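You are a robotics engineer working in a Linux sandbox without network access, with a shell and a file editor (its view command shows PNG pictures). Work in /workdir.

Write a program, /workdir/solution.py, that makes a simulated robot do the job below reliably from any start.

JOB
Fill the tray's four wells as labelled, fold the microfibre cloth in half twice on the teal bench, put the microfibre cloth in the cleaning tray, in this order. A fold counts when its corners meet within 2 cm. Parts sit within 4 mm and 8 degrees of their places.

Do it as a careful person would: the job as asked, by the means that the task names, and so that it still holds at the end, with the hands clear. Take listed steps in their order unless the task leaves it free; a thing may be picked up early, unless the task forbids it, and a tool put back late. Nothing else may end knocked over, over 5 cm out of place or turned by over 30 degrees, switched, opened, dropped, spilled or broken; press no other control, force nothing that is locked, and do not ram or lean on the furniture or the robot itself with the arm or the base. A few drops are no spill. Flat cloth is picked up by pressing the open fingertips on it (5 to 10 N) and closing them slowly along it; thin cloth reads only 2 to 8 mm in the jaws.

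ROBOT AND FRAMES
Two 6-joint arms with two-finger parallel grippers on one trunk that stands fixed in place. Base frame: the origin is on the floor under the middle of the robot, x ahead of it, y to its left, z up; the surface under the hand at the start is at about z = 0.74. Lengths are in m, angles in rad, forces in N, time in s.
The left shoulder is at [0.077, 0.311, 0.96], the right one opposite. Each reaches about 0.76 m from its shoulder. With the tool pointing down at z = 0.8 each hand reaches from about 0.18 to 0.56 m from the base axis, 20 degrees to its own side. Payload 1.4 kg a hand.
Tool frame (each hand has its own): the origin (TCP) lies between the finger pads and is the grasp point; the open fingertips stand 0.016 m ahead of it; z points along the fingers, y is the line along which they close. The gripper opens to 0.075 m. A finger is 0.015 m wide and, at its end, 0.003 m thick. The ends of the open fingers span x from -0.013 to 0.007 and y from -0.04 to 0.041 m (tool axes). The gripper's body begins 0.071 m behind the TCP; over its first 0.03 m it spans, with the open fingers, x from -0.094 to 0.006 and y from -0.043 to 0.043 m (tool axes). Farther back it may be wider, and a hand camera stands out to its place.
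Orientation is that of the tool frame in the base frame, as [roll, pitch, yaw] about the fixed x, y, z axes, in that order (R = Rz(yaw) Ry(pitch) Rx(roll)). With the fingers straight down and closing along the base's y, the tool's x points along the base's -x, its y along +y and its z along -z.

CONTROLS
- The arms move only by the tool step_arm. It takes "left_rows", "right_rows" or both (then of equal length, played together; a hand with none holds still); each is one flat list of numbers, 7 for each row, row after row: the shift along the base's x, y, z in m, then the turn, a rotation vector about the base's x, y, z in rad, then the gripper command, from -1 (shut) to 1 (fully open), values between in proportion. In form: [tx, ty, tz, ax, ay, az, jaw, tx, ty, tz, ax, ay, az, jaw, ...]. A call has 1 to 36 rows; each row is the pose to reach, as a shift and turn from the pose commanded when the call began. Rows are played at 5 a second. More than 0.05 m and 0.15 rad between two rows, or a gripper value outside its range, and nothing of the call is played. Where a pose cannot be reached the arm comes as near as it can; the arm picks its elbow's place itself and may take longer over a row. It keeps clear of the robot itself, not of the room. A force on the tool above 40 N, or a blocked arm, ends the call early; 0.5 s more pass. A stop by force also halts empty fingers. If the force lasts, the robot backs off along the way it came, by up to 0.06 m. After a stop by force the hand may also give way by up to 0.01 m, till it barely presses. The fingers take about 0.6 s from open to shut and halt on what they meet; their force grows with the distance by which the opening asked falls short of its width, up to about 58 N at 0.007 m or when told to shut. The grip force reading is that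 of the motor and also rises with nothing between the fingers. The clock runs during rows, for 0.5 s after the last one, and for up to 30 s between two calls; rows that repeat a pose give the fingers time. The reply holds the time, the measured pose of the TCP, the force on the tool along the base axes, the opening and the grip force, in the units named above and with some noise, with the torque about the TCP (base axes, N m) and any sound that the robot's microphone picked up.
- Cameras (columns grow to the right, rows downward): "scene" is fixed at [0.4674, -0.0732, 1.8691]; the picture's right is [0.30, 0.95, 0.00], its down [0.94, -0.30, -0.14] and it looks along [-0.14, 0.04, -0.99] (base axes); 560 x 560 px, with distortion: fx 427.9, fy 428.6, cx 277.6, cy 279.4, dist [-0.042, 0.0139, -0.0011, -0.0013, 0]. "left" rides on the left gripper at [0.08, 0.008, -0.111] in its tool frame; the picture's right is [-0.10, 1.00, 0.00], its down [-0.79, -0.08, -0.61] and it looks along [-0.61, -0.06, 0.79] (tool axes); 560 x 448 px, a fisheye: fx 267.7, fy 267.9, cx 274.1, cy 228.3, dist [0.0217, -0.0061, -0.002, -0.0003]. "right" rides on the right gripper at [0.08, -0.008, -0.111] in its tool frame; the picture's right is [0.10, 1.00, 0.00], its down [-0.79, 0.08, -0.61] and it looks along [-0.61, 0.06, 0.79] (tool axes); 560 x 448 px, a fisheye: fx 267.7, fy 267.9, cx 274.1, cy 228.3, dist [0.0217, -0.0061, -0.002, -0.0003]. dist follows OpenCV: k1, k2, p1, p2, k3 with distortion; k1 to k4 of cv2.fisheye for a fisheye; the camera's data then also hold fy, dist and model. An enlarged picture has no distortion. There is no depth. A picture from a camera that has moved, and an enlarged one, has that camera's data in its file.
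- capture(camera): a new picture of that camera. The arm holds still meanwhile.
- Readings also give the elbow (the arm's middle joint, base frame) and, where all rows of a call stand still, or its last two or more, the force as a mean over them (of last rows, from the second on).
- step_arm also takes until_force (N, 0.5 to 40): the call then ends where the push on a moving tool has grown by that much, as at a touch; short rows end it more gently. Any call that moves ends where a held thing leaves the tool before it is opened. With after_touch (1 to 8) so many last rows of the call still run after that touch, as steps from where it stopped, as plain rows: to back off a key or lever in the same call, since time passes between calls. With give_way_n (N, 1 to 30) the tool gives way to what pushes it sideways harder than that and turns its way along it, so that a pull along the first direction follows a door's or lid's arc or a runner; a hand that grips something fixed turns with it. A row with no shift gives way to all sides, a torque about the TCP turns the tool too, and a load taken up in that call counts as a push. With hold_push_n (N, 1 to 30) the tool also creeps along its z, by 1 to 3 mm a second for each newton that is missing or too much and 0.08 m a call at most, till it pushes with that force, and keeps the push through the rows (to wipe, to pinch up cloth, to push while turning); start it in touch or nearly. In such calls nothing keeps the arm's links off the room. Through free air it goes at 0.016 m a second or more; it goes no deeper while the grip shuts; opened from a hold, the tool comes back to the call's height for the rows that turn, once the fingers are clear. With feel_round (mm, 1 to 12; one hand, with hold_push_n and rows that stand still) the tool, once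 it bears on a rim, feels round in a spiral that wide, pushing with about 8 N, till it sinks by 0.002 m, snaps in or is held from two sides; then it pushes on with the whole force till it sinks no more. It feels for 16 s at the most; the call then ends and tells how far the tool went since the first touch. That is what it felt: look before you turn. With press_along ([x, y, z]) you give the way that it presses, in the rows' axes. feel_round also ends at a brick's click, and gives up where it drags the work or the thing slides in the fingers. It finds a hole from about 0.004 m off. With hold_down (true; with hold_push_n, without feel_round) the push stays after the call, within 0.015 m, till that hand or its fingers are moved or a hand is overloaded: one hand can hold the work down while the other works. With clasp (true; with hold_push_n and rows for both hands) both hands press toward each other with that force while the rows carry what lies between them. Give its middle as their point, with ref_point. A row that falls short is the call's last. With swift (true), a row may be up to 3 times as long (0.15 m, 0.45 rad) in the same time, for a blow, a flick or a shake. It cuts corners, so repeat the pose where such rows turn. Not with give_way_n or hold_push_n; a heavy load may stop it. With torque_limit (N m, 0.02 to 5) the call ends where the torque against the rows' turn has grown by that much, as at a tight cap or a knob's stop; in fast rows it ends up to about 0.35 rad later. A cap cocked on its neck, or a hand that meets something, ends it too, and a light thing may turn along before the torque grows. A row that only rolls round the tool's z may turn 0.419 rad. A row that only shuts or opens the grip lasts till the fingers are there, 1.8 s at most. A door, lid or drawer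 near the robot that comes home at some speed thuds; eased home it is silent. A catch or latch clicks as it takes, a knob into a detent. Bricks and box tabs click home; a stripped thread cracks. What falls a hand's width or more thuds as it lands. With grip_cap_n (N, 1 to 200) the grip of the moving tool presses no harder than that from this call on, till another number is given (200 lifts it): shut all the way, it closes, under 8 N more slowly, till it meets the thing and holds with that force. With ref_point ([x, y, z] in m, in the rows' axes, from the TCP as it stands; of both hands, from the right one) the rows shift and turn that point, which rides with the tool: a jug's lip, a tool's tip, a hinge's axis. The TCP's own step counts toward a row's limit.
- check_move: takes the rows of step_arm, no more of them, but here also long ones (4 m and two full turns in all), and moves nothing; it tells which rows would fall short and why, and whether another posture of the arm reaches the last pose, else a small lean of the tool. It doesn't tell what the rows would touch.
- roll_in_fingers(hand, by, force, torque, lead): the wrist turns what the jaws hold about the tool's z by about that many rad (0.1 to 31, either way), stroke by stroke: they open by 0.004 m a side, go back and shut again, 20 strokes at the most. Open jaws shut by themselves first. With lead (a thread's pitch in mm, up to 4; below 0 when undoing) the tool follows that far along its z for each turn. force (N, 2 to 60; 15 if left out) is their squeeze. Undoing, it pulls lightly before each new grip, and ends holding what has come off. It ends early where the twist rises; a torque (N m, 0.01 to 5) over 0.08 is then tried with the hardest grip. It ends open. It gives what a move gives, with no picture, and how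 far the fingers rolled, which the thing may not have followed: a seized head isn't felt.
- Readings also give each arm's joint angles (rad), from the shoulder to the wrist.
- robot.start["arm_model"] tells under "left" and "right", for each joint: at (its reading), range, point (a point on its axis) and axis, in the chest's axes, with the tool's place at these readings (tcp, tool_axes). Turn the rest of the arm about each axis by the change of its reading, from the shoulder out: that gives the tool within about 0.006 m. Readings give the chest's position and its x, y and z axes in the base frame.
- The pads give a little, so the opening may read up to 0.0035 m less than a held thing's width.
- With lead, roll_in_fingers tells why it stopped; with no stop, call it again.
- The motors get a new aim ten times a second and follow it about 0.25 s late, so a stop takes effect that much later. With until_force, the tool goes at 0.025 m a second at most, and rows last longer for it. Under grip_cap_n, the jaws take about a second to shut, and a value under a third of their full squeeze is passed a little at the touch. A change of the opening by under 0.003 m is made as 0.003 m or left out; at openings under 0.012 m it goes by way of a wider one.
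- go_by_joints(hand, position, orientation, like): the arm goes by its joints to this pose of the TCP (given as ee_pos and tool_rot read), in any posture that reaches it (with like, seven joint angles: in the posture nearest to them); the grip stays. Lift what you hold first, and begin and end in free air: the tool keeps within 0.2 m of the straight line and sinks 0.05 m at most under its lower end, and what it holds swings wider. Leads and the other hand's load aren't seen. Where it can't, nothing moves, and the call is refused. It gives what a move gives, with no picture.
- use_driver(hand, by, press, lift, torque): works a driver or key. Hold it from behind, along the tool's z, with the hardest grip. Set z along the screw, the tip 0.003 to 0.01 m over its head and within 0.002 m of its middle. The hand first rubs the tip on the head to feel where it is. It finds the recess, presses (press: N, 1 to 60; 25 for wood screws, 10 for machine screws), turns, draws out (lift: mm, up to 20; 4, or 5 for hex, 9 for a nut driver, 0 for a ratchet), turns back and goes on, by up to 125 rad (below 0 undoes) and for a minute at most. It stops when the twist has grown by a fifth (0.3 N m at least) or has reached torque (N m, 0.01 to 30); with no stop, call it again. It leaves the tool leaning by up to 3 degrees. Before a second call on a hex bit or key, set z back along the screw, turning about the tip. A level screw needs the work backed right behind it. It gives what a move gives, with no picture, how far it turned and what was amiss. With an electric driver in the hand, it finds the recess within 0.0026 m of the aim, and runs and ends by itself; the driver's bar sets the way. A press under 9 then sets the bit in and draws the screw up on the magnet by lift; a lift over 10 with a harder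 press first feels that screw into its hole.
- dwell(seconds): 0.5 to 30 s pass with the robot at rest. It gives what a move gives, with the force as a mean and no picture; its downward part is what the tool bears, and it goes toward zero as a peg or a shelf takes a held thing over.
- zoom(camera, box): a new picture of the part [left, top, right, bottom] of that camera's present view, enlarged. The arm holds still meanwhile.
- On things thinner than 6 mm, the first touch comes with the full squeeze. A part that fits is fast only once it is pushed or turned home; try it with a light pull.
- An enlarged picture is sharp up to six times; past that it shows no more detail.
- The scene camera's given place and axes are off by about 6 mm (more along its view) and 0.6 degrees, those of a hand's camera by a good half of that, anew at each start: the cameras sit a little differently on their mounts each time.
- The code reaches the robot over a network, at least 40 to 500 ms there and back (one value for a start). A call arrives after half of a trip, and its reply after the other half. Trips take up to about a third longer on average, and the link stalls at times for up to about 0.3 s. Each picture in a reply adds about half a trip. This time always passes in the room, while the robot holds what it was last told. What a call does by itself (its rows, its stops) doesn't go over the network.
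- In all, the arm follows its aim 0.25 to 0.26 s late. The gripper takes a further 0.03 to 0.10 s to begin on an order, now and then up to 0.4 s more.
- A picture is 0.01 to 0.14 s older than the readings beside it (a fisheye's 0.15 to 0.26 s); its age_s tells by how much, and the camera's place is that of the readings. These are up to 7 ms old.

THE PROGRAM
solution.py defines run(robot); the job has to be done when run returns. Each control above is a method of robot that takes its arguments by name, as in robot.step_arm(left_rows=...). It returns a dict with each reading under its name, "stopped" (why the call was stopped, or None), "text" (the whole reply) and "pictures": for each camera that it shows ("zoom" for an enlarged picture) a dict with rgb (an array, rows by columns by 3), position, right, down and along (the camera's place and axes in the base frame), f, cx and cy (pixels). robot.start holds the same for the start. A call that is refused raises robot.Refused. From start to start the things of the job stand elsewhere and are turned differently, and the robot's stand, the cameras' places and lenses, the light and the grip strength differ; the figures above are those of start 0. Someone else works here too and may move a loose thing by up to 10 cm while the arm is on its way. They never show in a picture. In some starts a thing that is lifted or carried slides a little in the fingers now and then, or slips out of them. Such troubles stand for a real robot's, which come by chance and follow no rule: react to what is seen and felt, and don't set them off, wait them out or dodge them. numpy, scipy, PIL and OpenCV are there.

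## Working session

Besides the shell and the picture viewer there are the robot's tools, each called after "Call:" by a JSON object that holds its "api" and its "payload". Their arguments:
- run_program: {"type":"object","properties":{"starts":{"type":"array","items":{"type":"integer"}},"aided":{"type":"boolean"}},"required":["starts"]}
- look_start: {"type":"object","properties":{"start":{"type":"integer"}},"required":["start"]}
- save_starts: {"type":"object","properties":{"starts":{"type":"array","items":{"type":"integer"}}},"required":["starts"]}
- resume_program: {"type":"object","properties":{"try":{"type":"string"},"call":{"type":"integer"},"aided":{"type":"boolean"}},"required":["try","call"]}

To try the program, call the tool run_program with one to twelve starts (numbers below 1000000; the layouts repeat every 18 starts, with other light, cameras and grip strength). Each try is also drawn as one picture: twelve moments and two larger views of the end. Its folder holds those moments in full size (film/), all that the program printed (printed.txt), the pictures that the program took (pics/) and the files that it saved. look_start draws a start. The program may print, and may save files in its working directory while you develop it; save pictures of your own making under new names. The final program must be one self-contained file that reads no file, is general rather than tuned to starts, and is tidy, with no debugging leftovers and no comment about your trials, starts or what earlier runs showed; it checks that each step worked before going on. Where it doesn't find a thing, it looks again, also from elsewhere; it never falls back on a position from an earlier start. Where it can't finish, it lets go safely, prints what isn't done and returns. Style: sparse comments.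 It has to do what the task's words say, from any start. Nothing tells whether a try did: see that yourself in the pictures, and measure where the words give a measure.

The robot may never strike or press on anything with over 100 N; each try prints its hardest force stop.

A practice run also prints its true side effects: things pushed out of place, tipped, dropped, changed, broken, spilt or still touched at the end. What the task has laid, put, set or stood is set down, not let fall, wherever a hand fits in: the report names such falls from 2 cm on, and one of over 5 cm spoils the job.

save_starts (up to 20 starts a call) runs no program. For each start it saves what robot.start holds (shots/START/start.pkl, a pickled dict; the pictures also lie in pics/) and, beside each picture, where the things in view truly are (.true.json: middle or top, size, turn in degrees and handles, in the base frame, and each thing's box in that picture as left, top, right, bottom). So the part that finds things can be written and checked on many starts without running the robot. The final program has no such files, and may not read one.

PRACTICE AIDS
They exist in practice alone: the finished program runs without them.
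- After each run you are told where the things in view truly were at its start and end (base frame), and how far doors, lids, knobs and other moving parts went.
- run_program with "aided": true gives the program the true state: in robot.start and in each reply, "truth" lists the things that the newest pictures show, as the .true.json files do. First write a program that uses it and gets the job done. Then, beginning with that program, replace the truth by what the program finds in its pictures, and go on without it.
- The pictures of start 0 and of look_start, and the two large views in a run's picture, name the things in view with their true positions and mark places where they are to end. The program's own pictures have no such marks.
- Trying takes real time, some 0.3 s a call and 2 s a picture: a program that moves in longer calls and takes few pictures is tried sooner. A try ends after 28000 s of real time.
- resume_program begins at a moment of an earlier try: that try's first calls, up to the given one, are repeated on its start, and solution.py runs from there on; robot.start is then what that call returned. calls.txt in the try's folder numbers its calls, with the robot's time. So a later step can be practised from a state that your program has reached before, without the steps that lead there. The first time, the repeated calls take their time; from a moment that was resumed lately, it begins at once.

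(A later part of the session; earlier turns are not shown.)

```bash
cd /workdir && cat src/10_base.py src/30_arm.py
```

```text
"""Fill the tray's wells, fold the cloth twice and lay it in the tray.

The scene camera maps the specks in the bench top. The hand cameras find themselves
on that map, which gives each arm's joint errors; all moves are planned in true poses.
"""
import copy
import re

import cv2
import numpy as np
from scipy import ndimage
from scipy.optimize import least_squares
from scipy.spatial import ConvexHull, cKDTree
from scipy.spatial.transform import Rotation

BENCH = 0.74
UP = np.array([0.0, 0.0, 1.0])
DOWN = np.diag([-1.0, 1.0, -1.0])
OPEN = 0.075
TIP = 0.016
JOINTS = [0, 1, 3, 4, 5, 6]


class Trouble(Exception):
    """A step that did not work."""


class OutOfReach(Trouble):
    """A move that the arm cannot make."""


# ---------------------------------------------------------------- geometry

def rot(v):
    return cv2.Rodrigues(np.asarray(v, float))[0]


def rotvec(R):
    return Rotation.from_matrix(R).as_rotvec()


def nearest_rotation(M):
    u, _, v = np.linalg.svd(np.asarray(M, float))
    return u @ v


def norm(v):
    return np.linalg.norm(v, axis=-1)


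def unit(v):
    v = np.asarray(v, float)
    return v / (norm(v)[..., None] + 1e-12)


def wrap(a):
    return (a + np.pi) % (2 * np.pi) - np.pi


def heading(a):
    return np.array([np.cos(a), np.sin(a), 0.0])


def bearing(v):
    return np.arctan2(v[1], v[0])


def at(p, z):
    return np.array([p[0], p[1], z])


def tool(yaw, tilt=0.0):
    """Fingers down, leaning by tilt toward the heading yaw, closing across it."""
    return rot([0, 0, yaw]) @ rot([0, -tilt, 0]) @ DOWN


def yaw_tilt(R):
    yaw = bearing(np.cross(R[:, 1], UP))
    return yaw, np.arctan2(R[:, 2] @ heading(yaw), -R[2, 2])


def skew(v):
    return np.cross(np.eye(3), np.asarray(v)[..., None, :])


def line(a, b, step=0.025, turn=0.1, rows=1):
    """Poses (position, rotation, opening) from after a up to b."""
    w = rotvec(b[1] @ a[1].T)
    n = int(max(rows, np.ceil(norm(b[0] - a[0]) / step), np.ceil(norm(w) / turn)))
    return [(a[0] + (b[0] - a[0]) * s, rot(w * s) @ a[1], a[2] + (b[2] - a[2]) * s)
            for s in np.arange(1, n + 1) / n]


def route(poses, **pace):
    return [p for a, b in zip(poses, poses[1:]) for p in line(a, b, **pace)]


class Chain:
    """Kinematics of one arm."""

    def __init__(self, model, chest):
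        self.q0 = np.array(model['at'])[JOINTS]
        self.limits = np.array(model['range'])[JOINTS]
        self.points = np.array(model['point'])[JOINTS] + chest
        self.axes = unit(np.array(model['axis'])[JOINTS])
        self.p0 = np.array(model['tcp']) + chest
        self.R0 = nearest_rotation(np.array(model['tool_axes']).T)

    def frames(self, q):
        R, t, points, axes = np.eye(3), np.zeros(3), [], []
        for point, axis, angle in zip(self.points, self.axes, q - self.q0):
            points.append(R @ point + t)
            axes.append(R @ axis)
            R = R @ rot(axis * angle)
            t = points[-1] - R @ point
        return R @ self.p0 + t, R @ self.R0, np.array(points), np.array(axes)

    def pose(self, q):
        return self.frames(q)[:2]

    def solve(self, p, R, q):
        """Joint angles for a pose, and how far they miss it."""
        for _ in range(30):
            now, turned, points, axes = self.frames(q)
            miss = np.r_[p - now, 0.2 * rotvec(R @ turned.T)]
            if np.abs(miss).max() < 3e-5:
                break
            J = np.vstack([np.cross(axes, now - points).T, 0.2 * axes.T])
            step = np.linalg.solve(J.T @ J + 1e-5 * np.eye(6), J.T @ miss)
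            q = q + step * min(1.0, 0.4 / np.abs(step).max())
            q[2] = max(q[2], 0.3)
        return q, norm(miss)

    def load(self, q):
        """Rough gravity torque on each joint."""
        p, _, points, axes = self.frames(q)
        centres = [points[0], (points[1] + points[2]) / 2, (points[2] + points[3]) / 2,
                   points[4], points[5], 0.7 * points[5] + 0.3 * p]
        masses = np.array([0.0, 1.2, 0.9, 0.4, 0.35, 0.7])
        levers = np.triu(np.ones((6, 6)))[..., None] * (np.array(centres) - points[:, None])
        return (axes * np.cross(masses @ levers, -9.8 * UP)).sum(1)


# ---------------------------------------------------------------- arms

# An arm's errors: joint offsets, sag under load and backlash, the camera's seat, and the
# tool's shift in the middle of its work space, where the readings are nearly right.
ERROR_MEAN = np.r_[0, -0.005, 0, 0, 0, 0, 0, 0.0007, 0, 0.0073, 0.007, 0,
                   -0.003, -0.0017, -0.0004, -0.0008, -0.003, -0.0018, np.zeros(9)]
ERROR_SPREAD = np.r_[0.008, 0.01, 0.01, 0.065, 0.05, 0.06, 1e-5, 0.0005, 0.0007, 0.003, 0.005, 0.003,
                     np.full(6, 0.001), np.full(3, 0.0006), np.full(3, 0.005), np.full(3, 0.0012)]
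SCENE_SPREAD = np.array([0.006, 0.006, 0.012, 0.01, 0.01, 0.01])
WOBBLE = np.diag(np.repeat([0.0006, 0.0025], 3) ** 2)
FRICTION = np.array([0.008, 0.024, 0.021, 0.021, 0.019, 0.015])
JERK = np.array([0.001, 0.0015, 0.004, 0.001, 0.001, 0.001])
STIFFNESS = np.array([80.0, 80.0, 80.0, 10.0, 10.0, 10.0])
FINGER_APEX = np.array([0.0058, 0.0395, 0.0160])


class Arm:
    def __init__(self, name, start):
        self.name, self.side = name, 1 if name == 'left' else -1
        self.chain = Chain(start['arm_model'][name], np.array(start['chest position']))
        self.shoulder = self.chain.points[0]
        self.read(start)
        middle = self.chain.solve(np.array([0.4, 0.3 * self.side, 0.85]), DOWN, self.q)[0]
        self.middle = middle, np.array([np.ones(6), self.chain.load(middle), np.zeros(6)])
        self.fixes = []
        self.adopt(ERROR_MEAN)
        self.aim, self.jaw = self.q.copy(), self.opening
        self.friction, self.droop = FRICTION, np.zeros(6)
        self.plain = View(start['pictures'][name])
        p, R = self.chain.pose(self.q)
        self.mount = R.T @ (self.plain.p - p), R.T @ self.plain.R

    def read(self, reply):
        p = np.array(reply[self.name + '_ee_pos'])
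        R = Rotation.from_euler('xyz', reply[self.name + '_tool_rot']).as_matrix()
        q = np.array(reply[self.name + '_joint angles'])[JOINTS]
        exact, miss = self.chain.solve(p, R, q)
        self.q = exact if miss < 1e-3 and np.abs(exact - q).max() < 0.01 else q
        self.opening = reply[self.name + '_opening']
        self.grip = reply[self.name + '_grasp_force']
        self.force = np.array(reply[self.name + '_ft_force'])

    def adopt(self, errors):
        self.errors, self.shift = errors, np.zeros(3)
        p, _, self.middle_gradient = self.model(*self.middle)
        self.shift = self.chain.pose(self.middle[0])[0] - p + errors[24:]

    def edge(self):
        """Where each joint stands in its friction's dead band, from -1 to 1."""
        return np.clip((self.aim - self.q - self.droop) / self.friction, -1, 1)

    def lag(self):
        """How far the tool trails its aim, beyond what friction and droop explain."""
        return norm(self.chain.pose(self.aim - self.droop - self.edge() * self.friction)[0] - self.chain.pose(self.q)[0])

    def terms(self):
        return np.array([np.ones(6), self.chain.load(self.q), self.edge()])

    def model(self, q, terms):
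        """The tool's true pose at these readings, and its gradient by the joints' errors."""
        p, R, points, axes = self.chain.frames(q + (terms * self.errors[:18].reshape(3, 6)).sum(0))
        J = np.vstack([np.cross(axes, p - points).T, axes.T])
        return p + self.shift, R, np.hstack([J * term for term in terms])

    def pose(self):
        return self.model(self.q, self.terms())[:2]

    def state(self):
        return (*self.pose(), self.jaw)

    def camera(self, p, R):
        return p + R @ (self.mount[0] + self.errors[18:21]), R @ rot(self.errors[21:24]) @ self.mount[1]

    def view_from(self, p, R):
        self.plain.p, self.plain.R = self.camera(p, R)
        return self.plain

    def joints(self, p, R, near=None):
        """Readings at which the tool truly has this pose, or None."""
        if near is None:
            swing = self.side * -bearing(p - self.shoulder)
            roll = wrap(yaw_tilt(R)[0] - bearing(p - self.shoulder))
            near = np.array([swing, 0.8, 1.2, 1.0, 1.57, self.side * roll])
        q, miss = self.chain.solve(p - self.shift, R, near + self.errors[:6])
        q = q - self.errors[:6] - self.errors[6:12] * self.chain.load(q)
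        room = np.minimum(q - self.chain.limits[:, 0], self.chain.limits[:, 1] - q)
        return q if miss < 5e-4 and room.min() > 0.02 and q[2] > 0.38 else None

    def misfit(self, fix):
        """How far a camera fix lies from the error model, and the model's gradient."""
        p, R, J = self.model(fix['q'], fix['terms'])
        J[:3] -= self.middle_gradient[:3]
        cp, cR = self.camera(p, R)
        turn = fix['pose'][1] @ cR.T
        miss = np.r_[fix['pose'][0] + turn @ (p - cp) - p, rotvec(turn)]
        seat = np.block([[R, skew(cp - p) @ R], [np.zeros((3, 3)), R]])
        return miss, np.hstack([J, seat, np.eye(6)[:, :3]])

    def strain(self, force, spot=np.zeros(3)):
        """The lead of the joints that makes a spot of the tool push with this force."""
        p, R, points, axes = self.chain.frames(self.q)
        return np.cross(axes, p + R @ spot - points) @ force / STIFFNESS

    def aims(self, path):
        """Joint aims for a path: each joint is led by its friction."""
        q, led, way, out = self.q, self.q, self.edge(), []
        for p, R, jaw in path:
            target = self.joints(p, R, q)
            if target is None:
                raise OutOfReach(f'the {self.name} hand cannot reach {np.round(p, 2)}')
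            moves = np.abs(target - led) > 0.0015
            way, led = np.where(moves, np.sign(target - led), way), np.where(moves, target, led)
            aim = target + self.droop + way * (self.friction - self.errors[12:18])
            out.append((np.clip(aim, self.chain.limits[:, 0] + 0.002, self.chain.limits[:, 1] - 0.002), jaw))
            q = target
        return out

    def nudge(self, p, R):
        """The aim for a small correction, by the joints that make it most surely."""
        now, turned, J = self.model(self.q, self.terms())
        weights = np.array([1.0, 1.0, 0.5, 0.05, 0.05, 0.05])
        miss, J = np.r_[p - now, rotvec(R @ turned.T)] * weights, J[:, :6] * weights[:, None]
        edge, options = self.edge(), []
        for chosen in np.ndindex(2, 2, 2, 2, 2, 2):
            moving, step = np.array(chosen, bool), np.zeros(6)
            A = J[:, moving]
            step[moving] = np.linalg.solve(A.T @ A + 1e-4 * np.eye(A.shape[1]), A.T @ miss)
            doubt = moving * norm(J.T) * (JERK + 0.03 * self.friction * (1 - edge * np.sign(step)))
            options.append((norm(np.r_[miss - J @ step, doubt]), step))
        step = min(options, key=lambda option: option[0])[1]
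        slack = np.sign(step) - edge * (step != 0)
        return self.aim + step + slack * (0.95 * self.friction - self.errors[12:18])


def finger_shift(view, mount):
    """Shift and roll of the camera's seat that put the open fingertips where they are seen."""
    p, R = mount
    centre = FINGER_APEX * [1, 0, 1]
    across = np.array([0.0, 1.0, 0.0])
    sight = unit((centre - p) * [1, 0, 1])
    back = np.cross(across, sight)
    back *= -np.sign(back[2])
    view.p, view.R = p, R
    span, found = np.arange(-0.012, 0.012, 0.0001), []
    grey = cv2.GaussianBlur(view.rgb.astype(np.float32).mean(2), (0, 0), 0.6)
    for side in (-1, 1):
        grid = centre + (side * FINGER_APEX[1] + span)[None, :, None] * across + span[:, None, None] * back
        patch = sample(grey, view.project(grid))
        dark, light = np.percentile(patch[-30:], 10), np.median(patch[:120])
        labels = ndimage.label(patch < (dark + light) / 2)[0]
        finger = labels == np.bincount(labels[-1], minlength=2)[1:].argmax() + 1
        rows = np.nonzero(finger.sum(1) >= 10)[0]
        if light < 1.5 * dark + 8 or len(rows) < 50 or rows[0] < 30:
            return None
        y, x = np.nonzero(finger[rows[0]:rows[0] + 30])
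        if not 700 < len(x) < 1500:
            return None
        found.append([side * FINGER_APEX[1] + span[0] + 0.0001 * x.mean(), span[0] + 0.0001 * (rows[0] + y.mean())])
    (y0, h0), (y1, h1) = found
    scale = 2 * FINGER_APEX[1] / (y1 - y0)
    seen = centre + (y0 + y1) / 2 * across + ((h0 + h1) / 2 - 0.0017) * back
    roll = rot(np.cross(unit((y1 - y0) * across + (h1 - h0) * back), across))
    return np.r_[centre - scale * roll @ (seen - p) - p, rotvec(roll)]


class Rig:
    """The robot, moved and read in true poses."""

    def __init__(self, robot):
        self.robot = robot
        self.left, self.right = self.arms = [Arm(name, robot.start) for name in ('left', 'right')]
        self.scene = View(robot.start['pictures']['scene'])
        self.map = SpeckMap(self.scene)
        self.calibrated = False

    @staticmethod
    def _steps(aims):
        """Rows of joint aims, split until each is short enough for the robot."""
        def split(a, b):
            for arm in aims:
                (p0, R0), (p1, R1) = arm.chain.pose(a[arm][0]), arm.chain.pose(b[arm][0])
                if norm(p1 - p0) > 0.047 or norm(rotvec(R1 @ R0.T)) > 0.143:
                    middle = {arm: ((a[arm][0] + b[arm][0]) / 2, b[arm][1]) for arm in aims}
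                    return split(a, middle) + split(middle, b)
            return [b]

        steps = [{arm: (arm.aim, arm.jaw) for arm in aims}]
        for i in range(max(len(a) for a in aims.values())):
            steps += split(steps[-1], {arm: a[min(i, len(a) - 1)] for arm, a in aims.items()})
        return steps[1:]

    @staticmethod
    def _rows(steps):
        rows = {}
        for arm in steps[0]:
            p0, R0 = arm.chain.pose(arm.aim)
            poses = [(*arm.chain.pose(step[arm][0]), step[arm][1]) for step in steps]
            rows[arm.name + '_rows'] = [float(v) for p, R, jaw in poses for v in
                                        (*(p - p0), *rotvec(R @ R0.T), np.clip(2 * jaw / OPEN - 1, -1, 1))]
        return rows

    def send(self, aims, free=True, **options):
        """Play joint aims; returns why the robot stopped, if it did."""
        steps = self._steps(aims)
        for chunk in np.array_split(np.array(steps), -(-len(steps) // 36)):
            reply = self.robot.step_arm(**self._rows(chunk), **options)
            stop = reply['stopped']
            short = dict(re.findall(r'(left|right) hand out of reach[^:]*: rows? (\d+)', reply['text']))
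            for arm in self.arms:
                before = arm.q
                arm.read(reply)
                if arm in aims and short and not stop:
                    arm.aim, arm.jaw = chunk[min(map(int, short.values())) - 1][arm]
                    if arm.name in short:
                        arm.aim = arm.q + arm.droop + np.clip(arm.aim - arm.q - arm.droop, -arm.friction, arm.friction)
                elif arm in aims:
                    self._track(arm, before, [step[arm] for step in chunk], stop, free and not options)
                elif stop and 'measured one' in stop and f'{arm.name} hand' in stop:
                    arm.aim = arm.q.copy()
            if stop or short:
                return stop or 'out of reach'
        held_back = [arm for arm in aims if free and arm.lag() > 0.035]
        if held_back:
            self.relax(*held_back)
            return 'it met something'
        return None

    @staticmethod
    def _track(arm, before, steps, stop, free):
        """Keep account of the commanded joints and of how far the arm droops below them."""
        start, (arm.aim, arm.jaw) = arm.aim, steps[-1]
        if stop and "row's line" in stop:
            here = arm.chain.pose(arm.q)[0]
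            ends = [start] + [step[0] for step in steps]
            dense = [a + (b - a) * s for a, b in zip(ends, ends[1:]) for s in np.linspace(0, 1, 10)]
            arm.aim = min(dense, key=lambda q: norm(arm.chain.pose(q)[0] - here))
        elif stop:
            arm.aim = arm.q.copy()
        elif free and arm.lag() < 0.035:
            lag = arm.aim - arm.q - arm.droop
            last_step = steps[-1][0] - ([start] + [s[0] for s in steps if np.any(s[0] != steps[-1][0])])[-1]
            led = (np.abs(arm.q - before) > 0.003) & (lag * last_step > 0) & (np.abs(lag) > 0.4 * arm.friction)
            change = np.where(led | (np.abs(lag) > arm.friction), 0.7 * (lag - np.sign(lag) * arm.friction), 0)
            arm.droop = np.clip(arm.droop + np.clip(change, -0.015, 0.015), -0.05, 0.05)
        if stop:
            arm.jaw = arm.opening if steps[-1][1] > arm.opening else max(steps[-1][1], 0.0)

    def allows(self, arm, path):
        """Whether the robot finds a swing to a path's start, and the path, within reach and clear of its body."""
        q, steps = None, []
        for p, R, jaw in path:
            q = arm.joints(p, R, q)
            if q is None:
                return False
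            steps += [{arm: (aim, jaw)} for aim in ([q] if steps else np.linspace(arm.aim, q, 8)[1:])]
        try:
            return 'fall short' not in self.robot.check_move(**self._rows(steps))['text']
        except self.robot.Refused:
            return True

    def play(self, paths, rest=1, **options):
        aims = {}
        for arm, path in paths.items():
            before = path[-2] if len(path) > 1 else arm.state()
            ease = [line(before, path[-1], 1, 1, 10)[i] for i in (5, 8, 9)]
            far = norm(path[-1][0] - before[0]) > 0.008 or norm(rotvec(path[-1][1] @ before[1].T)) > 0.03
            aims[arm] = arm.aims(path[:-1] + ease if far else path)
        count = max(len(a) for a in aims.values()) + rest
        return self.send({arm: a + a[-1:] * (count - len(a)) for arm, a in aims.items()}, **options)

    def move(self, arm, p=None, R=None, jaw=None, step=0.025, **options):
        now = arm.state()
        goal = [a if b is None else b for a, b in zip(now, (p, R, jaw))]
        return self.play({arm: line(now, goal, step)}, **options)

    def settle(self, goals, within=0.0007, tries=5):
        """Nudge hands onto their poses."""
        for _ in range(tries):
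            off = {arm: goal for arm, goal in goals.items() if norm((arm.pose()[0] - goal[0]) * [1, 1, 0.4]) > within
                   or norm(rotvec(goal[1] @ arm.pose()[1].T)) > 0.02 + 5 * within}
            if not off or self.send({arm: [(arm.nudge(*goal[:2]), arm.jaw)] * 2 for arm, goal in off.items()}):
                return

    def relax(self, *arms):
        """Stop pushing."""
        self.send({arm: [(arm.aim + (arm.q + arm.droop - arm.aim) * s, arm.jaw) for s in (0.5, 1, 1)] for arm in arms},
                  free=False)

    def feel_friction(self):
        """Rock all joints to find how far each lags its aim."""
        lags = []
        for way in (1, -1):
            self.send({arm: [(arm.aim + way * (2 * arm.friction + 0.04 * s), arm.jaw) for s in (0, 0.5, 0.8, 0.95, 1, 1)]
                       for arm in self.arms}, free=False)
            lags.append([arm.aim - arm.q for arm in self.arms])
        for arm, ahead, back in zip(self.arms, *lags):
            arm.friction, arm.droop = np.clip((ahead - back) / 2, 0.5 * FRICTION, 2 * FRICTION), (ahead + back) / 2

    def swing(self, goals):
        """Go by the joints through free air."""
        aims = {}
        for arm, (p, R, jaw) in goals.items():
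            q = arm.joints(p, R)
            if q is None:
                raise OutOfReach(f'the {arm.name} hand cannot reach {np.round(p, 2)}')
            q = q + arm.droop + np.sign(q - arm.q) * arm.friction
            n = max(2, int(np.abs(q - arm.aim).max() / 0.085) + 2)
            shares = np.sin(np.linspace(0, np.pi / 2, n + 1)[1:]) * 0.5 + np.arange(1, n + 1) / n * 0.5
            aims[arm] = [(arm.aim + (q - arm.aim) * s, jaw) for s in (*shares, 1, 1)]
        return self.send(aims)

    def grip(self, jaws, rows=3, rest=2, **options):
        return self.send({arm: [(arm.aim, arm.jaw + (jaw - arm.jaw) * min(1, k / rows)) for k in range(1, rows + rest + 1)]
                          for arm, jaw in jaws.items()}, **options)

    def overhead(self, points=None):
        """The scene camera's picture, or the part of it round some points."""
        if points is None:
            view = View(self.robot.capture(camera='scene')['pictures']['scene'])
        else:
            view = View(self.robot.zoom(camera='scene', box=self.scene.box(points))['pictures']['zoom'])
        view.p, view.R = self.map.p, self.map.R
        return view

    def look(self, arm, points=None, learn=True):
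        """A hand camera's picture, whole (which can also refine the arm's model) or round some points."""
        if points is None:
            view = View(self.robot.capture(camera=arm.name)['pictures'][arm.name])
        else:
            box = arm.view_from(*arm.pose()).box(points)
            view = View(self.robot.zoom(camera=arm.name, box=box)['pictures']['zoom'])
        view.p, view.R = arm.camera(*arm.pose())
        if points is None and learn:
            spread = (0.004, 0.015) if len(arm.fixes) > 2 else (0.006, 0.06)
            found = self.map.locate(view, arm.pose()[0], *spread)
            if found:
                arm.fixes.append(dict(q=arm.q, terms=arm.terms(), pose=found[0], C=found[1], follows=found[2],
                                      pivot=arm.pose()[0]))
                del arm.fixes[14:-30]
                self.fit([arm])
                view.p, view.R = arm.camera(*arm.pose())
        view.hand = (*arm.pose(), arm.opening)
        return view

    def fit(self, arms):
        """Fit the arms' errors to their fixes; until calibrated, the scene camera's pose too."""
        size = len(ERROR_MEAN)
        spread = np.r_[np.tile(ERROR_SPREAD, len(arms)), SCENE_SPREAD * (1e-4 if self.calibrated else 1)]
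        scene = np.zeros(6)
        for _ in range(2 if self.calibrated else 4):
            H = np.diag(spread ** -2.0)
            g = -H @ np.concatenate([arm.errors - ERROR_MEAN for arm in arms] + [scene])
            for i, arm in enumerate(arms):
                for fix in arm.fixes:
                    miss, J = arm.misfit(fix)
                    miss = miss + fix['follows'] @ scene
                    A = np.zeros((6, len(spread)))
                    A[:, i * size:(i + 1) * size], A[:, -6:] = J, -fix['follows']
                    W = np.linalg.inv(fix['C'] + WOBBLE)
                    if self.calibrated:
                        W /= max(1.0, miss @ W @ miss / 15)
                    H, g = H + A.T @ W @ A, g + A.T @ W @ miss
            step = np.linalg.solve(H, g)
            for i, arm in enumerate(arms):
                arm.adopt(arm.errors + step[i * size:(i + 1) * size])
            scene = scene + step[-6:]
        return scene

    def park(self, *arms):
        goals = {arm: (np.array([0.13, 0.57 * arm.side, 1.0]), tool(1.2 * arm.side, 0.3), arm.jaw) for arm in arms}
        goals = {arm: goal for arm, goal in goals.items() if norm(arm.pose()[0] - goal[0]) > 0.06}
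        if goals:
            self.rise(*goals)
            for _ in range(3):
                stop = self.swing(goals)
                if not stop:
                    break
                for arm in goals:
                    arm.aim = arm.q.copy()
                    arm.droop *= stop != 'it met something'
                self.send({arm: [(arm.aim - [0.3, 0, 0, 0, 0, 0] * np.array(s), arm.jaw) for s in (0.3, 0.6, 1)] for arm in goals})

    def rise(self, *arms, height=0.93):
        """Lift hands straight up, drawing in and leaning out as far as the reach needs."""
        paths = {}
        for arm in arms:
            path = [arm.state()]
            while path[-1][0][2] < height - 0.005:
                p, R, jaw = path[-1]
                out = unit(at(p - arm.shoulder, 0))
                ways = [(p + 0.02 * UP - pull * out, rot(lean * np.cross(out, UP)) @ R, jaw)
                        for pull, lean in ((0, 0), (0, 0.04), (0.01, 0.06), (0.025, 0.08), (-0.01, -0.06))]
                way = next((w for w in ways if arm.joints(w[0], w[1]) is not None), None)
                if way is None:
                    break
                path.append(way)
            if len(path) > 1:
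                paths[arm] = path[1:]
        if paths:
            self.play(paths, rest=0)

    def survey(self):
        """Add the bench's specks within reach to the map."""
        self.scene = whole = self.overhead()
        bench = teal(whole.rgb)
        half = 0.21 * whole.f[0] / (whole.p[2] - BENCH)
        pixels = np.argwhere(bench)[::37, ::-1]
        places = whole.ground(pixels)
        pixels = pixels[(places[:, 0] < 0.9) & (np.abs(places[:, 1]) < 0.58)]
        total = len(pixels)
        while len(pixels) > 0.04 * total:
            centres = np.clip(pixels[::7], half, np.array(bench.shape[::-1]) - 1 - half)
            covered = np.abs(pixels[None] - centres[:, None]).max(2) < half - 2
            best = covered.sum(1).argmax()
            if not covered[best].any():
                break
            box = [int(v) for v in np.r_[centres[best] - half, centres[best] + half]]
            self.map.add(View(self.robot.zoom(camera='scene', box=box)['pictures']['zoom']))
            pixels = pixels[~covered[best]]

    def calibrate(self):
        """Find the arms' joint errors, the cameras' seats and the scene camera's true pose."""
        self.park(*self.arms)
        self.survey()
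        seats = {arm: [] for arm in self.arms}
        stations = [(0.40, 0.33, 0.93, -0.5, 0.25), (0.55, 0.27, 0.92, 0.1, 0.55), (0.47, 0.15, 0.91, 0.5, 0.35),
                    (0.44, 0.17, 0.90, -0.9, 0.15), (0.34, 0.19, 0.91, 0.0, 0.05), (0.50, 0.20, 0.90, -0.2, 0.35),
                    (0.48, 0.28, 0.91, -0.7, 0.35), (0.38, 0.22, 0.92, 0.3, 0.2)]
        for n, (x, y, z, yaw, tilt) in enumerate(stations):
            if n >= 5 and all(len(arm.fixes) >= 4 and len(seats[arm]) >= 2 for arm in self.arms):
                break
            self.swing({arm: (np.array([x, y * arm.side, z]), tool(yaw * arm.side, tilt), OPEN) for arm in self.arms})
            if n == 0:
                self.feel_friction()
            for arm in self.arms:
                self.look(arm)
                if len(seats[arm]) < 3:
                    p, R = arm.pose()
                    seat = finger_shift(self.look(arm, p + np.array([[0, 0.052, TIP], [0, -0.052, TIP]]) @ R.T), arm.mount)
                    if seat is not None:
                        seats[arm].append(seat)
        for arm in self.arms:
            if len(arm.fixes) < 3:
                raise Trouble(f'the {arm.name} camera does not find the bench')
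            if seats[arm]:
                seat = np.median(seats[arm], axis=0)
                arm.mount = arm.mount[0] + seat[:3], rot(seat[3:]) @ arm.mount[1]
        scene = self.fit(self.arms)
        self.map.place(*moved(self.map.p, self.map.R, scene, self.map.p))
        self.scene.p, self.scene.R = self.map.p, self.map.R
        for arm in self.arms:
            for fix in arm.fixes:
                fix['pose'] = moved(*fix['pose'], fix['follows'] @ scene, fix['pivot'])
        self.calibrated = True
```

```bash
cd /workdir && cat src/45_things.py src/50_room.py && cat t11.py
```

```text
# ---------------------------------------------------------------- the things and the tray

X, Y = np.eye(3)[:2]


class Thing:
    """One of the things for the wells. It is held at the height hold, where it is girth thick."""

    def __init__(self, name, well, hold, girth, squeeze, *profile):
        self.name, self.well, self.hold, self.girth, self.squeeze = name, well, hold, girth, squeeze
        self.shape = Shape(*profile)
        self.foot, self.axis = None, UP
        self.stowed, self.setbacks = False, 0

    def middle(self):
        return self.foot + self.axis * self.shape.height / 2

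    def bounds(self, margin=0.0):
        ends = self.foot + np.array([0, self.shape.height])[:, None, None] * self.axis
        return (ends + (self.shape.widest + margin) * np.vstack([np.eye(3), -np.eye(3)])).reshape(-1, 3)

    def distance(self, points):
        return self.shape.distance(points, self.foot, self.axis)

    def fit(self, view, spans, priors, pivot=None, sunk=False, squash=np.eye(3), least=(0.35, 0.4)):
        """Refine the pose from a picture; it is kept only if the thing is there."""
        foot, axis = self.foot, self.axis
        shape = self.shape.above(Tray.DEPTH + 0.003) if sunk else self.shape
        pivot = self.middle() if pivot is None else pivot
        for scale in (1, 0.15):
            points, tangents, signs = shape.edges(foot, axis, foot + np.linalg.solve(squash, view.p - foot))
            x, share = snap(view, (foot + (points - foot) @ squash, tangents @ squash, signs), pivot, scale * spans, priors)
            foot, axis = moved(foot, axis, x, pivot)
        masks = colours(view.rgb)
        masks['red'] = masks['orange'] = masks['red'] | masks['orange']
        self.quality = share, shape.likeness(view, masks, foot[None], axis, blending=('green', 'black'))[0]
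        if np.any(np.less(self.quality, least)):
            return False
        self.foot, self.axis = foot, axis
        return True

    def fit_at_rest(self, view, span=0.008):
        level = np.vstack([shifts(0.01, X, Y), shifts(0.0005, UP)])
        if self.axis[2] > 0.9:
            return self.fit(view, shifts(span, X, Y), level)
        return self.fit(view, np.vstack([shifts(span, X, Y), turns(0.15, UP)]), np.vstack([level, turns(0.2, UP)]))

    def guesses(self, view, floor):
        """The likeliest poses in a picture, standing or lying; floor gives the height of what bears it."""
        masks, shape = colours(view.rgb), self.shape
        pixels = np.argwhere(np.ones(view.rgb.shape[:2], bool))[:, ::-1].reshape(*view.rgb.shape[:2], 2)
        stride = max(1, int(0.003 * view.f[0] / (view.p[2] - BENCH)))
        found = []
        for paint in set(shape.paints) - {'green'}:
            mask = masks[paint].astype(np.uint8)
            broad = cv2.morphologyEx(mask, cv2.MORPH_OPEN, np.ones((20 * stride, 20 * stride), np.uint8))
            seeds = pixels[::stride, ::stride][(mask > broad)[::stride, ::stride]]
            seeds = seeds[::len(seeds) // 1200 + 1]
            band = np.average(shape.points[shape.paints == paint, 2], weights=shape.areas[shape.paints == paint])
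            top = shape.points[shape.paints == paint, 2].max()
            for axis, along, lift in [(UP, band, 0), (UP, top, 0)] + [(way, band, self.girth / 2) for way in circle(24)]:
                feet = view.ground(seeds, BENCH + lift + along * axis[2]) - along * axis
                feet[:, 2] = floor(feet) + lift
                feet = feet[np.isfinite(feet[:, 2])]
                if len(feet):
                    scores = shape.likeness(view, masks, feet, axis, strict=axis[2] < 0.5)
                    found.append((scores.max() + 0.03 * axis[2], feet[scores.argmax()], axis))
        return [guess for guess in sorted(found, key=lambda guess: -guess[0])[:3] if guess[0] > 0.5]


def the_things():
    return [Thing('swab tube', 0, 0.056, 0.018, 32, (1.2, 8.9, 1, 'white'), (63, 9, 0, 'white'), (66, 9.4, 0, 'white'),
                  (67.1, 9.3, 1, 'blue'), (78.4, 9.2, 1, 'blue')),
            Thing('dust brush', 1, 0.048, 0.024, 40, (0, 11.9, 1, 'red'), (44.8, 11.9, 1, None), (56.5, 11.4, 1, 'black'),
                  (80, 15.6, 0, 'black')),
            Thing('air blower', 3, 0.039, 0.044, 30, (0, 19.8, 1, 'orange'), (3, 21.8, 1, 'orange'), (40, 21.8, 0, 'orange'),
                  (52, 20.5, 0, 'orange'), (62, 16, 0, 'orange'), (72.5, 7.1, 0, 'orange'), (73, 7, 1, 'black'),
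                  (104.5, 1.9, 1, 'black')),
            Thing('screen cleaner', 2, 0.060, 0.035, 40, (0, 17.3, 1, 'green'), (26, 17.8, 1, 'white'), (63.6, 17.8, 1, 'green'),
                  (74.6, 17.8, 1, 'green'), (86.3, 10.6, 1, 'white'), (108, 10.5, 0, 'white'))]


class Tray:
    """The cleaning tray; its x axis runs from the basin to the wells."""

    HALF = np.array([0.139, 0.1025])
    RIM, FLOOR, WALL = 0.0275, 0.004, 0.004
    DEPTH = RIM - FLOOR
    BASIN = np.array([-0.037, 0.0, FLOOR])
    WELLS = np.array([[0.111, -0.0807, RIM], [0.111, -0.0372, RIM], [0.111, 0.0152, RIM], [0.111, 0.0725, RIM]])
    BORES = [0.00965, 0.0127, 0.01818, 0.02268]

    def __init__(self, centre, yaw):
        self.p, self.R = at(centre, BENCH), rot(yaw * UP)

    def place(self, points):
        return self.p + points @ self.R.T

    def bounds(self, margin=0.0):
        return self.place(np.array([[i * (self.HALF[0] + margin), j * (self.HALF[1] + margin), self.RIM]
                                    for i in (-1, 1) for j in (-1, 1)]))

    def distance(self, points):
        local = (points - self.p) @ self.R
        return np.maximum((np.abs(local[..., :2]) - self.HALF).max(-1), local[..., 2] - self.RIM)

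    def fit(self, view, things, span, depth=0.0):
        """Refine the pose from the wells' rims; it is kept only if they are there."""
        parts = [(well + r * ring, np.cross(UP, ring), np.full(len(ring), sign))
                 for well, bore in zip(self.WELLS, self.BORES) for r, sign in ((bore, -1), (bore + self.WALL, 1))
                 for ring in [circle(int(2 * np.pi * r / 0.0015))]]
        points, tangents, signs = map(np.concatenate, zip(*parts))
        p, R, pivot = self.p, self.R, self.place(self.WELLS.mean(0))
        spans = np.vstack([shifts(span, X, Y), shifts(depth, UP) if depth else turns(5 * span, UP)])
        priors = np.vstack([shifts(0.01, X, Y), shifts(depth + 1e-5, UP), turns(0.05, UP), turns(depth + 1e-5, X, Y)])
        for scale in (1, 0.1):
            rims = p + points @ R.T
            seen = np.ones(len(rims), bool)
            for thing in things:
                seen &= ~thing.shape.hides(rims, thing.foot, thing.axis, view.p)
            x, share = snap(view, (rims[seen], tangents[seen] @ R.T, signs[seen]), pivot, scale * spans, priors)
            p, R = moved(p, R, x, pivot)
        self.quality = share
        if share < 0.5:
            return False
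        self.p, self.R = p, R
        return True


def tray_guesses(view):
    """Poses of white patches that have the tray's size."""
    white = cv2.morphologyEx(colours(view.rgb)['white'].astype(np.uint8), cv2.MORPH_CLOSE, np.ones((3, 3), np.uint8))
    white = cv2.morphologyEx(white, cv2.MORPH_OPEN, np.ones((2, 2), np.uint8))
    found = []
    for contour in cv2.findContours(white, cv2.RETR_EXTERNAL, cv2.CHAIN_APPROX_NONE)[0]:
        centre, size, turn = cv2.minAreaRect(view.ground(contour[:, 0], BENCH + 0.015)[:, :2].astype(np.float32) * 1000)
        miss = norm(np.sort(size)[::-1] / 2000 - Tray.HALF)
        if miss < 0.03:
            yaw = np.radians(turn + 90 * (size[1] > size[0]))
            found += [(miss + 0.001 * abs(wrap(a)), Tray(np.array(centre) / 1000, a)) for a in (yaw, yaw + np.pi)]
    return [tray for _, tray in sorted(found, key=lambda entry: entry[0])]
# ---------------------------------------------------------------- the room

def hand_points(jaw):
    """Points on the hand's surface, in tool axes."""
    z = np.linspace(0.017, -0.06, 9)
    front = np.interp(z, [-0.06, -0.035, 0.017], [-0.094, -0.05, -0.004])
    thick = np.interp(z, [-0.06, -0.01, 0.017], [0.025, 0.0065, 0.0035])
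    fingers = [np.c_[0.008 + (front - 0.008) * share, side * (jaw / 2 + face * thick), z]
               for side in (-1, 1) for face in (0, 1) for share in np.linspace(0, 1, 5)]
    body = [[x, y, -0.068] for x in np.linspace(-0.095, 0.007, 7) for y in np.linspace(-0.045, 0.045, 6)]
    wrist = [[-0.044, 0, z] + r * circle(10) for z, r in ((-0.1, 0.03), (-0.13, 0.03), (-0.16, 0.03), (-0.2, 0.045))]
    camera = [[0.087 + x, y, -0.121 + z] for x in (-0.013, 0.013) for y in (-0.02, 0, 0.02) for z in (-0.013, 0.013)]
    return np.vstack([*fingers, body, *wrist, camera, np.linspace([-0.016, 0, -0.13], [0.075, 0, -0.12], 6)])


def platform_distance(points):
    return np.maximum(points[..., 0] - 0.165, np.maximum(np.abs(points[..., 1]) - 0.44, points[..., 2] - 0.885))


class Room:
    """What is known of the bench and of what is on it."""

    def __init__(self, rig):
        self.rig, self.things, self.tray = rig, the_things(), None
        view = rig.scene
        labels = ndimage.label(ndimage.binary_opening(teal(view.rgb), iterations=2))[0]
        sizes = np.bincount(labels.ravel())
        pixels = np.argwhere((labels > 0) & (sizes[labels] > 0.2 * sizes[1:].max()))[::3, ::-1]
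        self.sides = ConvexHull(view.ground(pixels)[:, :2]).equations

    def margin(self, points):
        """How far points lie inside the bench's edges."""
        return -(points[..., :2] @ self.sides[:, :2].T + self.sides[:, 2]).max(-1)

    def floor(self, points):
        z = np.where(self.tray.distance(points * [1, 1, 0] + BENCH * UP) < 0, BENCH + Tray.FLOOR, BENCH)
        return np.where((self.margin(points) > -0.005) & (points[:, 1] > self.tray.p[1] - 0.21), z, np.nan)

    def placed(self, but=None):
        return [thing for thing in self.things if thing.foot is not None and thing is not but]

    def clearance(self, points, but=None):
        gaps = [thing.distance(points).min() for thing in self.placed(but)]
        return min(*gaps, self.tray.distance(points).min(), platform_distance(points).min())

    def hand_clearance(self, poses, but=None):
        points = np.vstack([p + hand_points(jaw) @ R.T for p, R, jaw in poses])
        return self.clearance(points, but) if points[:, 2].min() > BENCH - 0.002 else -1.0

    def set_tray(self, tray):
        self.tray = tray
        for thing in self.things:
            if thing.stowed:
                thing.foot = tray.place(Tray.WELLS[thing.well]) - Tray.DEPTH * UP

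    def find_tray(self):
        for _ in range(3):
            self.rig.park(*self.rig.arms)
            for tray in [self.tray] * (self.tray is not None) + tray_guesses(self.rig.overhead())[:4]:
                if self.margin(tray.p) > 0 and tray.fit(self.rig.overhead(tray.bounds(0.01)), self.placed(), 0.012):
                    return self.set_tray(tray)
        raise Trouble('the tray is not to be seen')

    def find(self, things):
        """Look for things from above: where they were, then all over the bench."""
        for thing in things:
            if thing.foot is not None and self.tray.distance(thing.foot) < 0.01 and self.in_well(thing):
                thing.stowed, thing.axis = True, UP
                self.set_tray(self.tray)
        things = [thing for thing in things if not thing.stowed]
        known = [thing.bounds(0.03) for thing in things if thing.foot is not None]
        square = 0.2 * np.array([[1, 1, 0], [1, -1, 0], [-1, 1, 0], [-1, -1, 0]])
        areas = [[x, y, BENCH] + square for y in (0.33, 0, -0.33) for x in (0.36, 0.66)]
        if known:
            areas.insert(0, np.vstack(known))
        best = {thing: (0.0, None, UP) for thing in things}
        for area in areas:
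            missing = [thing for thing in things if best[thing][0] < 0.75]
            if missing:
                view = self.rig.overhead(area)
            for thing in missing:
                best[thing] = max([best[thing], *thing.guesses(view, self.floor)], key=lambda guess: guess[0])
        for thing in things:
            _, thing.foot, thing.axis = best[thing]

    def in_well(self, thing):
        """Whether the scene camera shows a thing in its well."""
        there = copy.copy(thing)
        there.foot, there.axis = self.tray.place(Tray.WELLS[thing.well]) - Tray.DEPTH * UP, UP
        seat, spans = there.foot, shifts(0.004, X, Y)
        there.fit(self.rig.overhead(there.bounds(0.02)), spans, spans, sunk=True, least=(0, 0))
        share, likeness = there.quality
        return norm(there.foot - seat) < 0.0045 and (likeness > 0.65 or share > 0.6 and likeness > 0.25)

    def free_spots(self, thing):
        """Flat, free places that both hands reach, the best first."""
        grid = np.array([[x, y, BENCH] for x in np.arange(0.3, 0.53, 0.015) for y in np.arange(-0.14, 0.2, 0.015)])
        view = self.rig.overhead(grid)
        patches = view.project(grid[:, None] + np.vstack([r * circle(12) for r in (0.008, 0.018, 0.028, 0.036)]))
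        shade = sample(cv2.GaussianBlur(np.log(view.rgb[..., 1].astype(np.float32) + 8), (0, 0), 3), patches)
        bare, cloth = (sample(mask.astype(np.float32), patches).mean(1) for mask in (teal(view.rgb), yellow(view.rgb)))
        far = np.max([norm((grid - arm.shoulder)[:, :2]) for arm in self.rig.arms], axis=0)
        costs = 3 * np.ptp(shade, axis=1) * (cloth > 0.5) + 0.1 * (cloth > 0.5) + 4 * np.maximum(far - 0.47, 0) + 0.3 * far
        fit = [i for i in np.argsort(costs) if (max(bare[i], cloth[i]) > 0.95 or norm(thing.middle() - grid[i]) < 0.06)
               and self.margin(grid[i]) > 0.045 and self.clearance(grid[i:i + 1] + 0.01 * UP, thing) > 0.075]
        spots = []
        for i in fit:
            if all(norm(grid[i] - spot) > 0.04 for spot in spots):
                spots.append(grid[i] + LAYER * cloth[i] * UP)
        return spots[:4]
from core import *
import json,glob
from PIL import Image
f=sorted(glob.glob('runs/149_start326/pics/*scene.png'))[-1]
j=json.load(open(f[:-4]+'.json')); j['rgb']=np.array(Image.open(f).convert('RGB')); view=View(j); print(view.p)
white = cv2.morphologyEx(colours(view.rgb)['white'].astype(np.uint8), cv2.MORPH_CLOSE, np.ones((3, 3), np.uint8))
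white = cv2.morphologyEx(white, cv2.MORPH_OPEN, np.ones((2, 2), np.uint8))
for contour in cv2.findContours(white, cv2.RETR_EXTERNAL, cv2.CHAIN_APPROX_NONE)[0]:
    if len(contour)>100: print(cv2.minAreaRect(view.ground(contour[:, 0], BENCH + 0.015)[:, :2].astype(np.float32) * 1000))
cv2.imwrite('tmp/m.png',np.hstack([view.rgb[...,::-1],np.repeat(white[...,None]*255,3,2)]))
```

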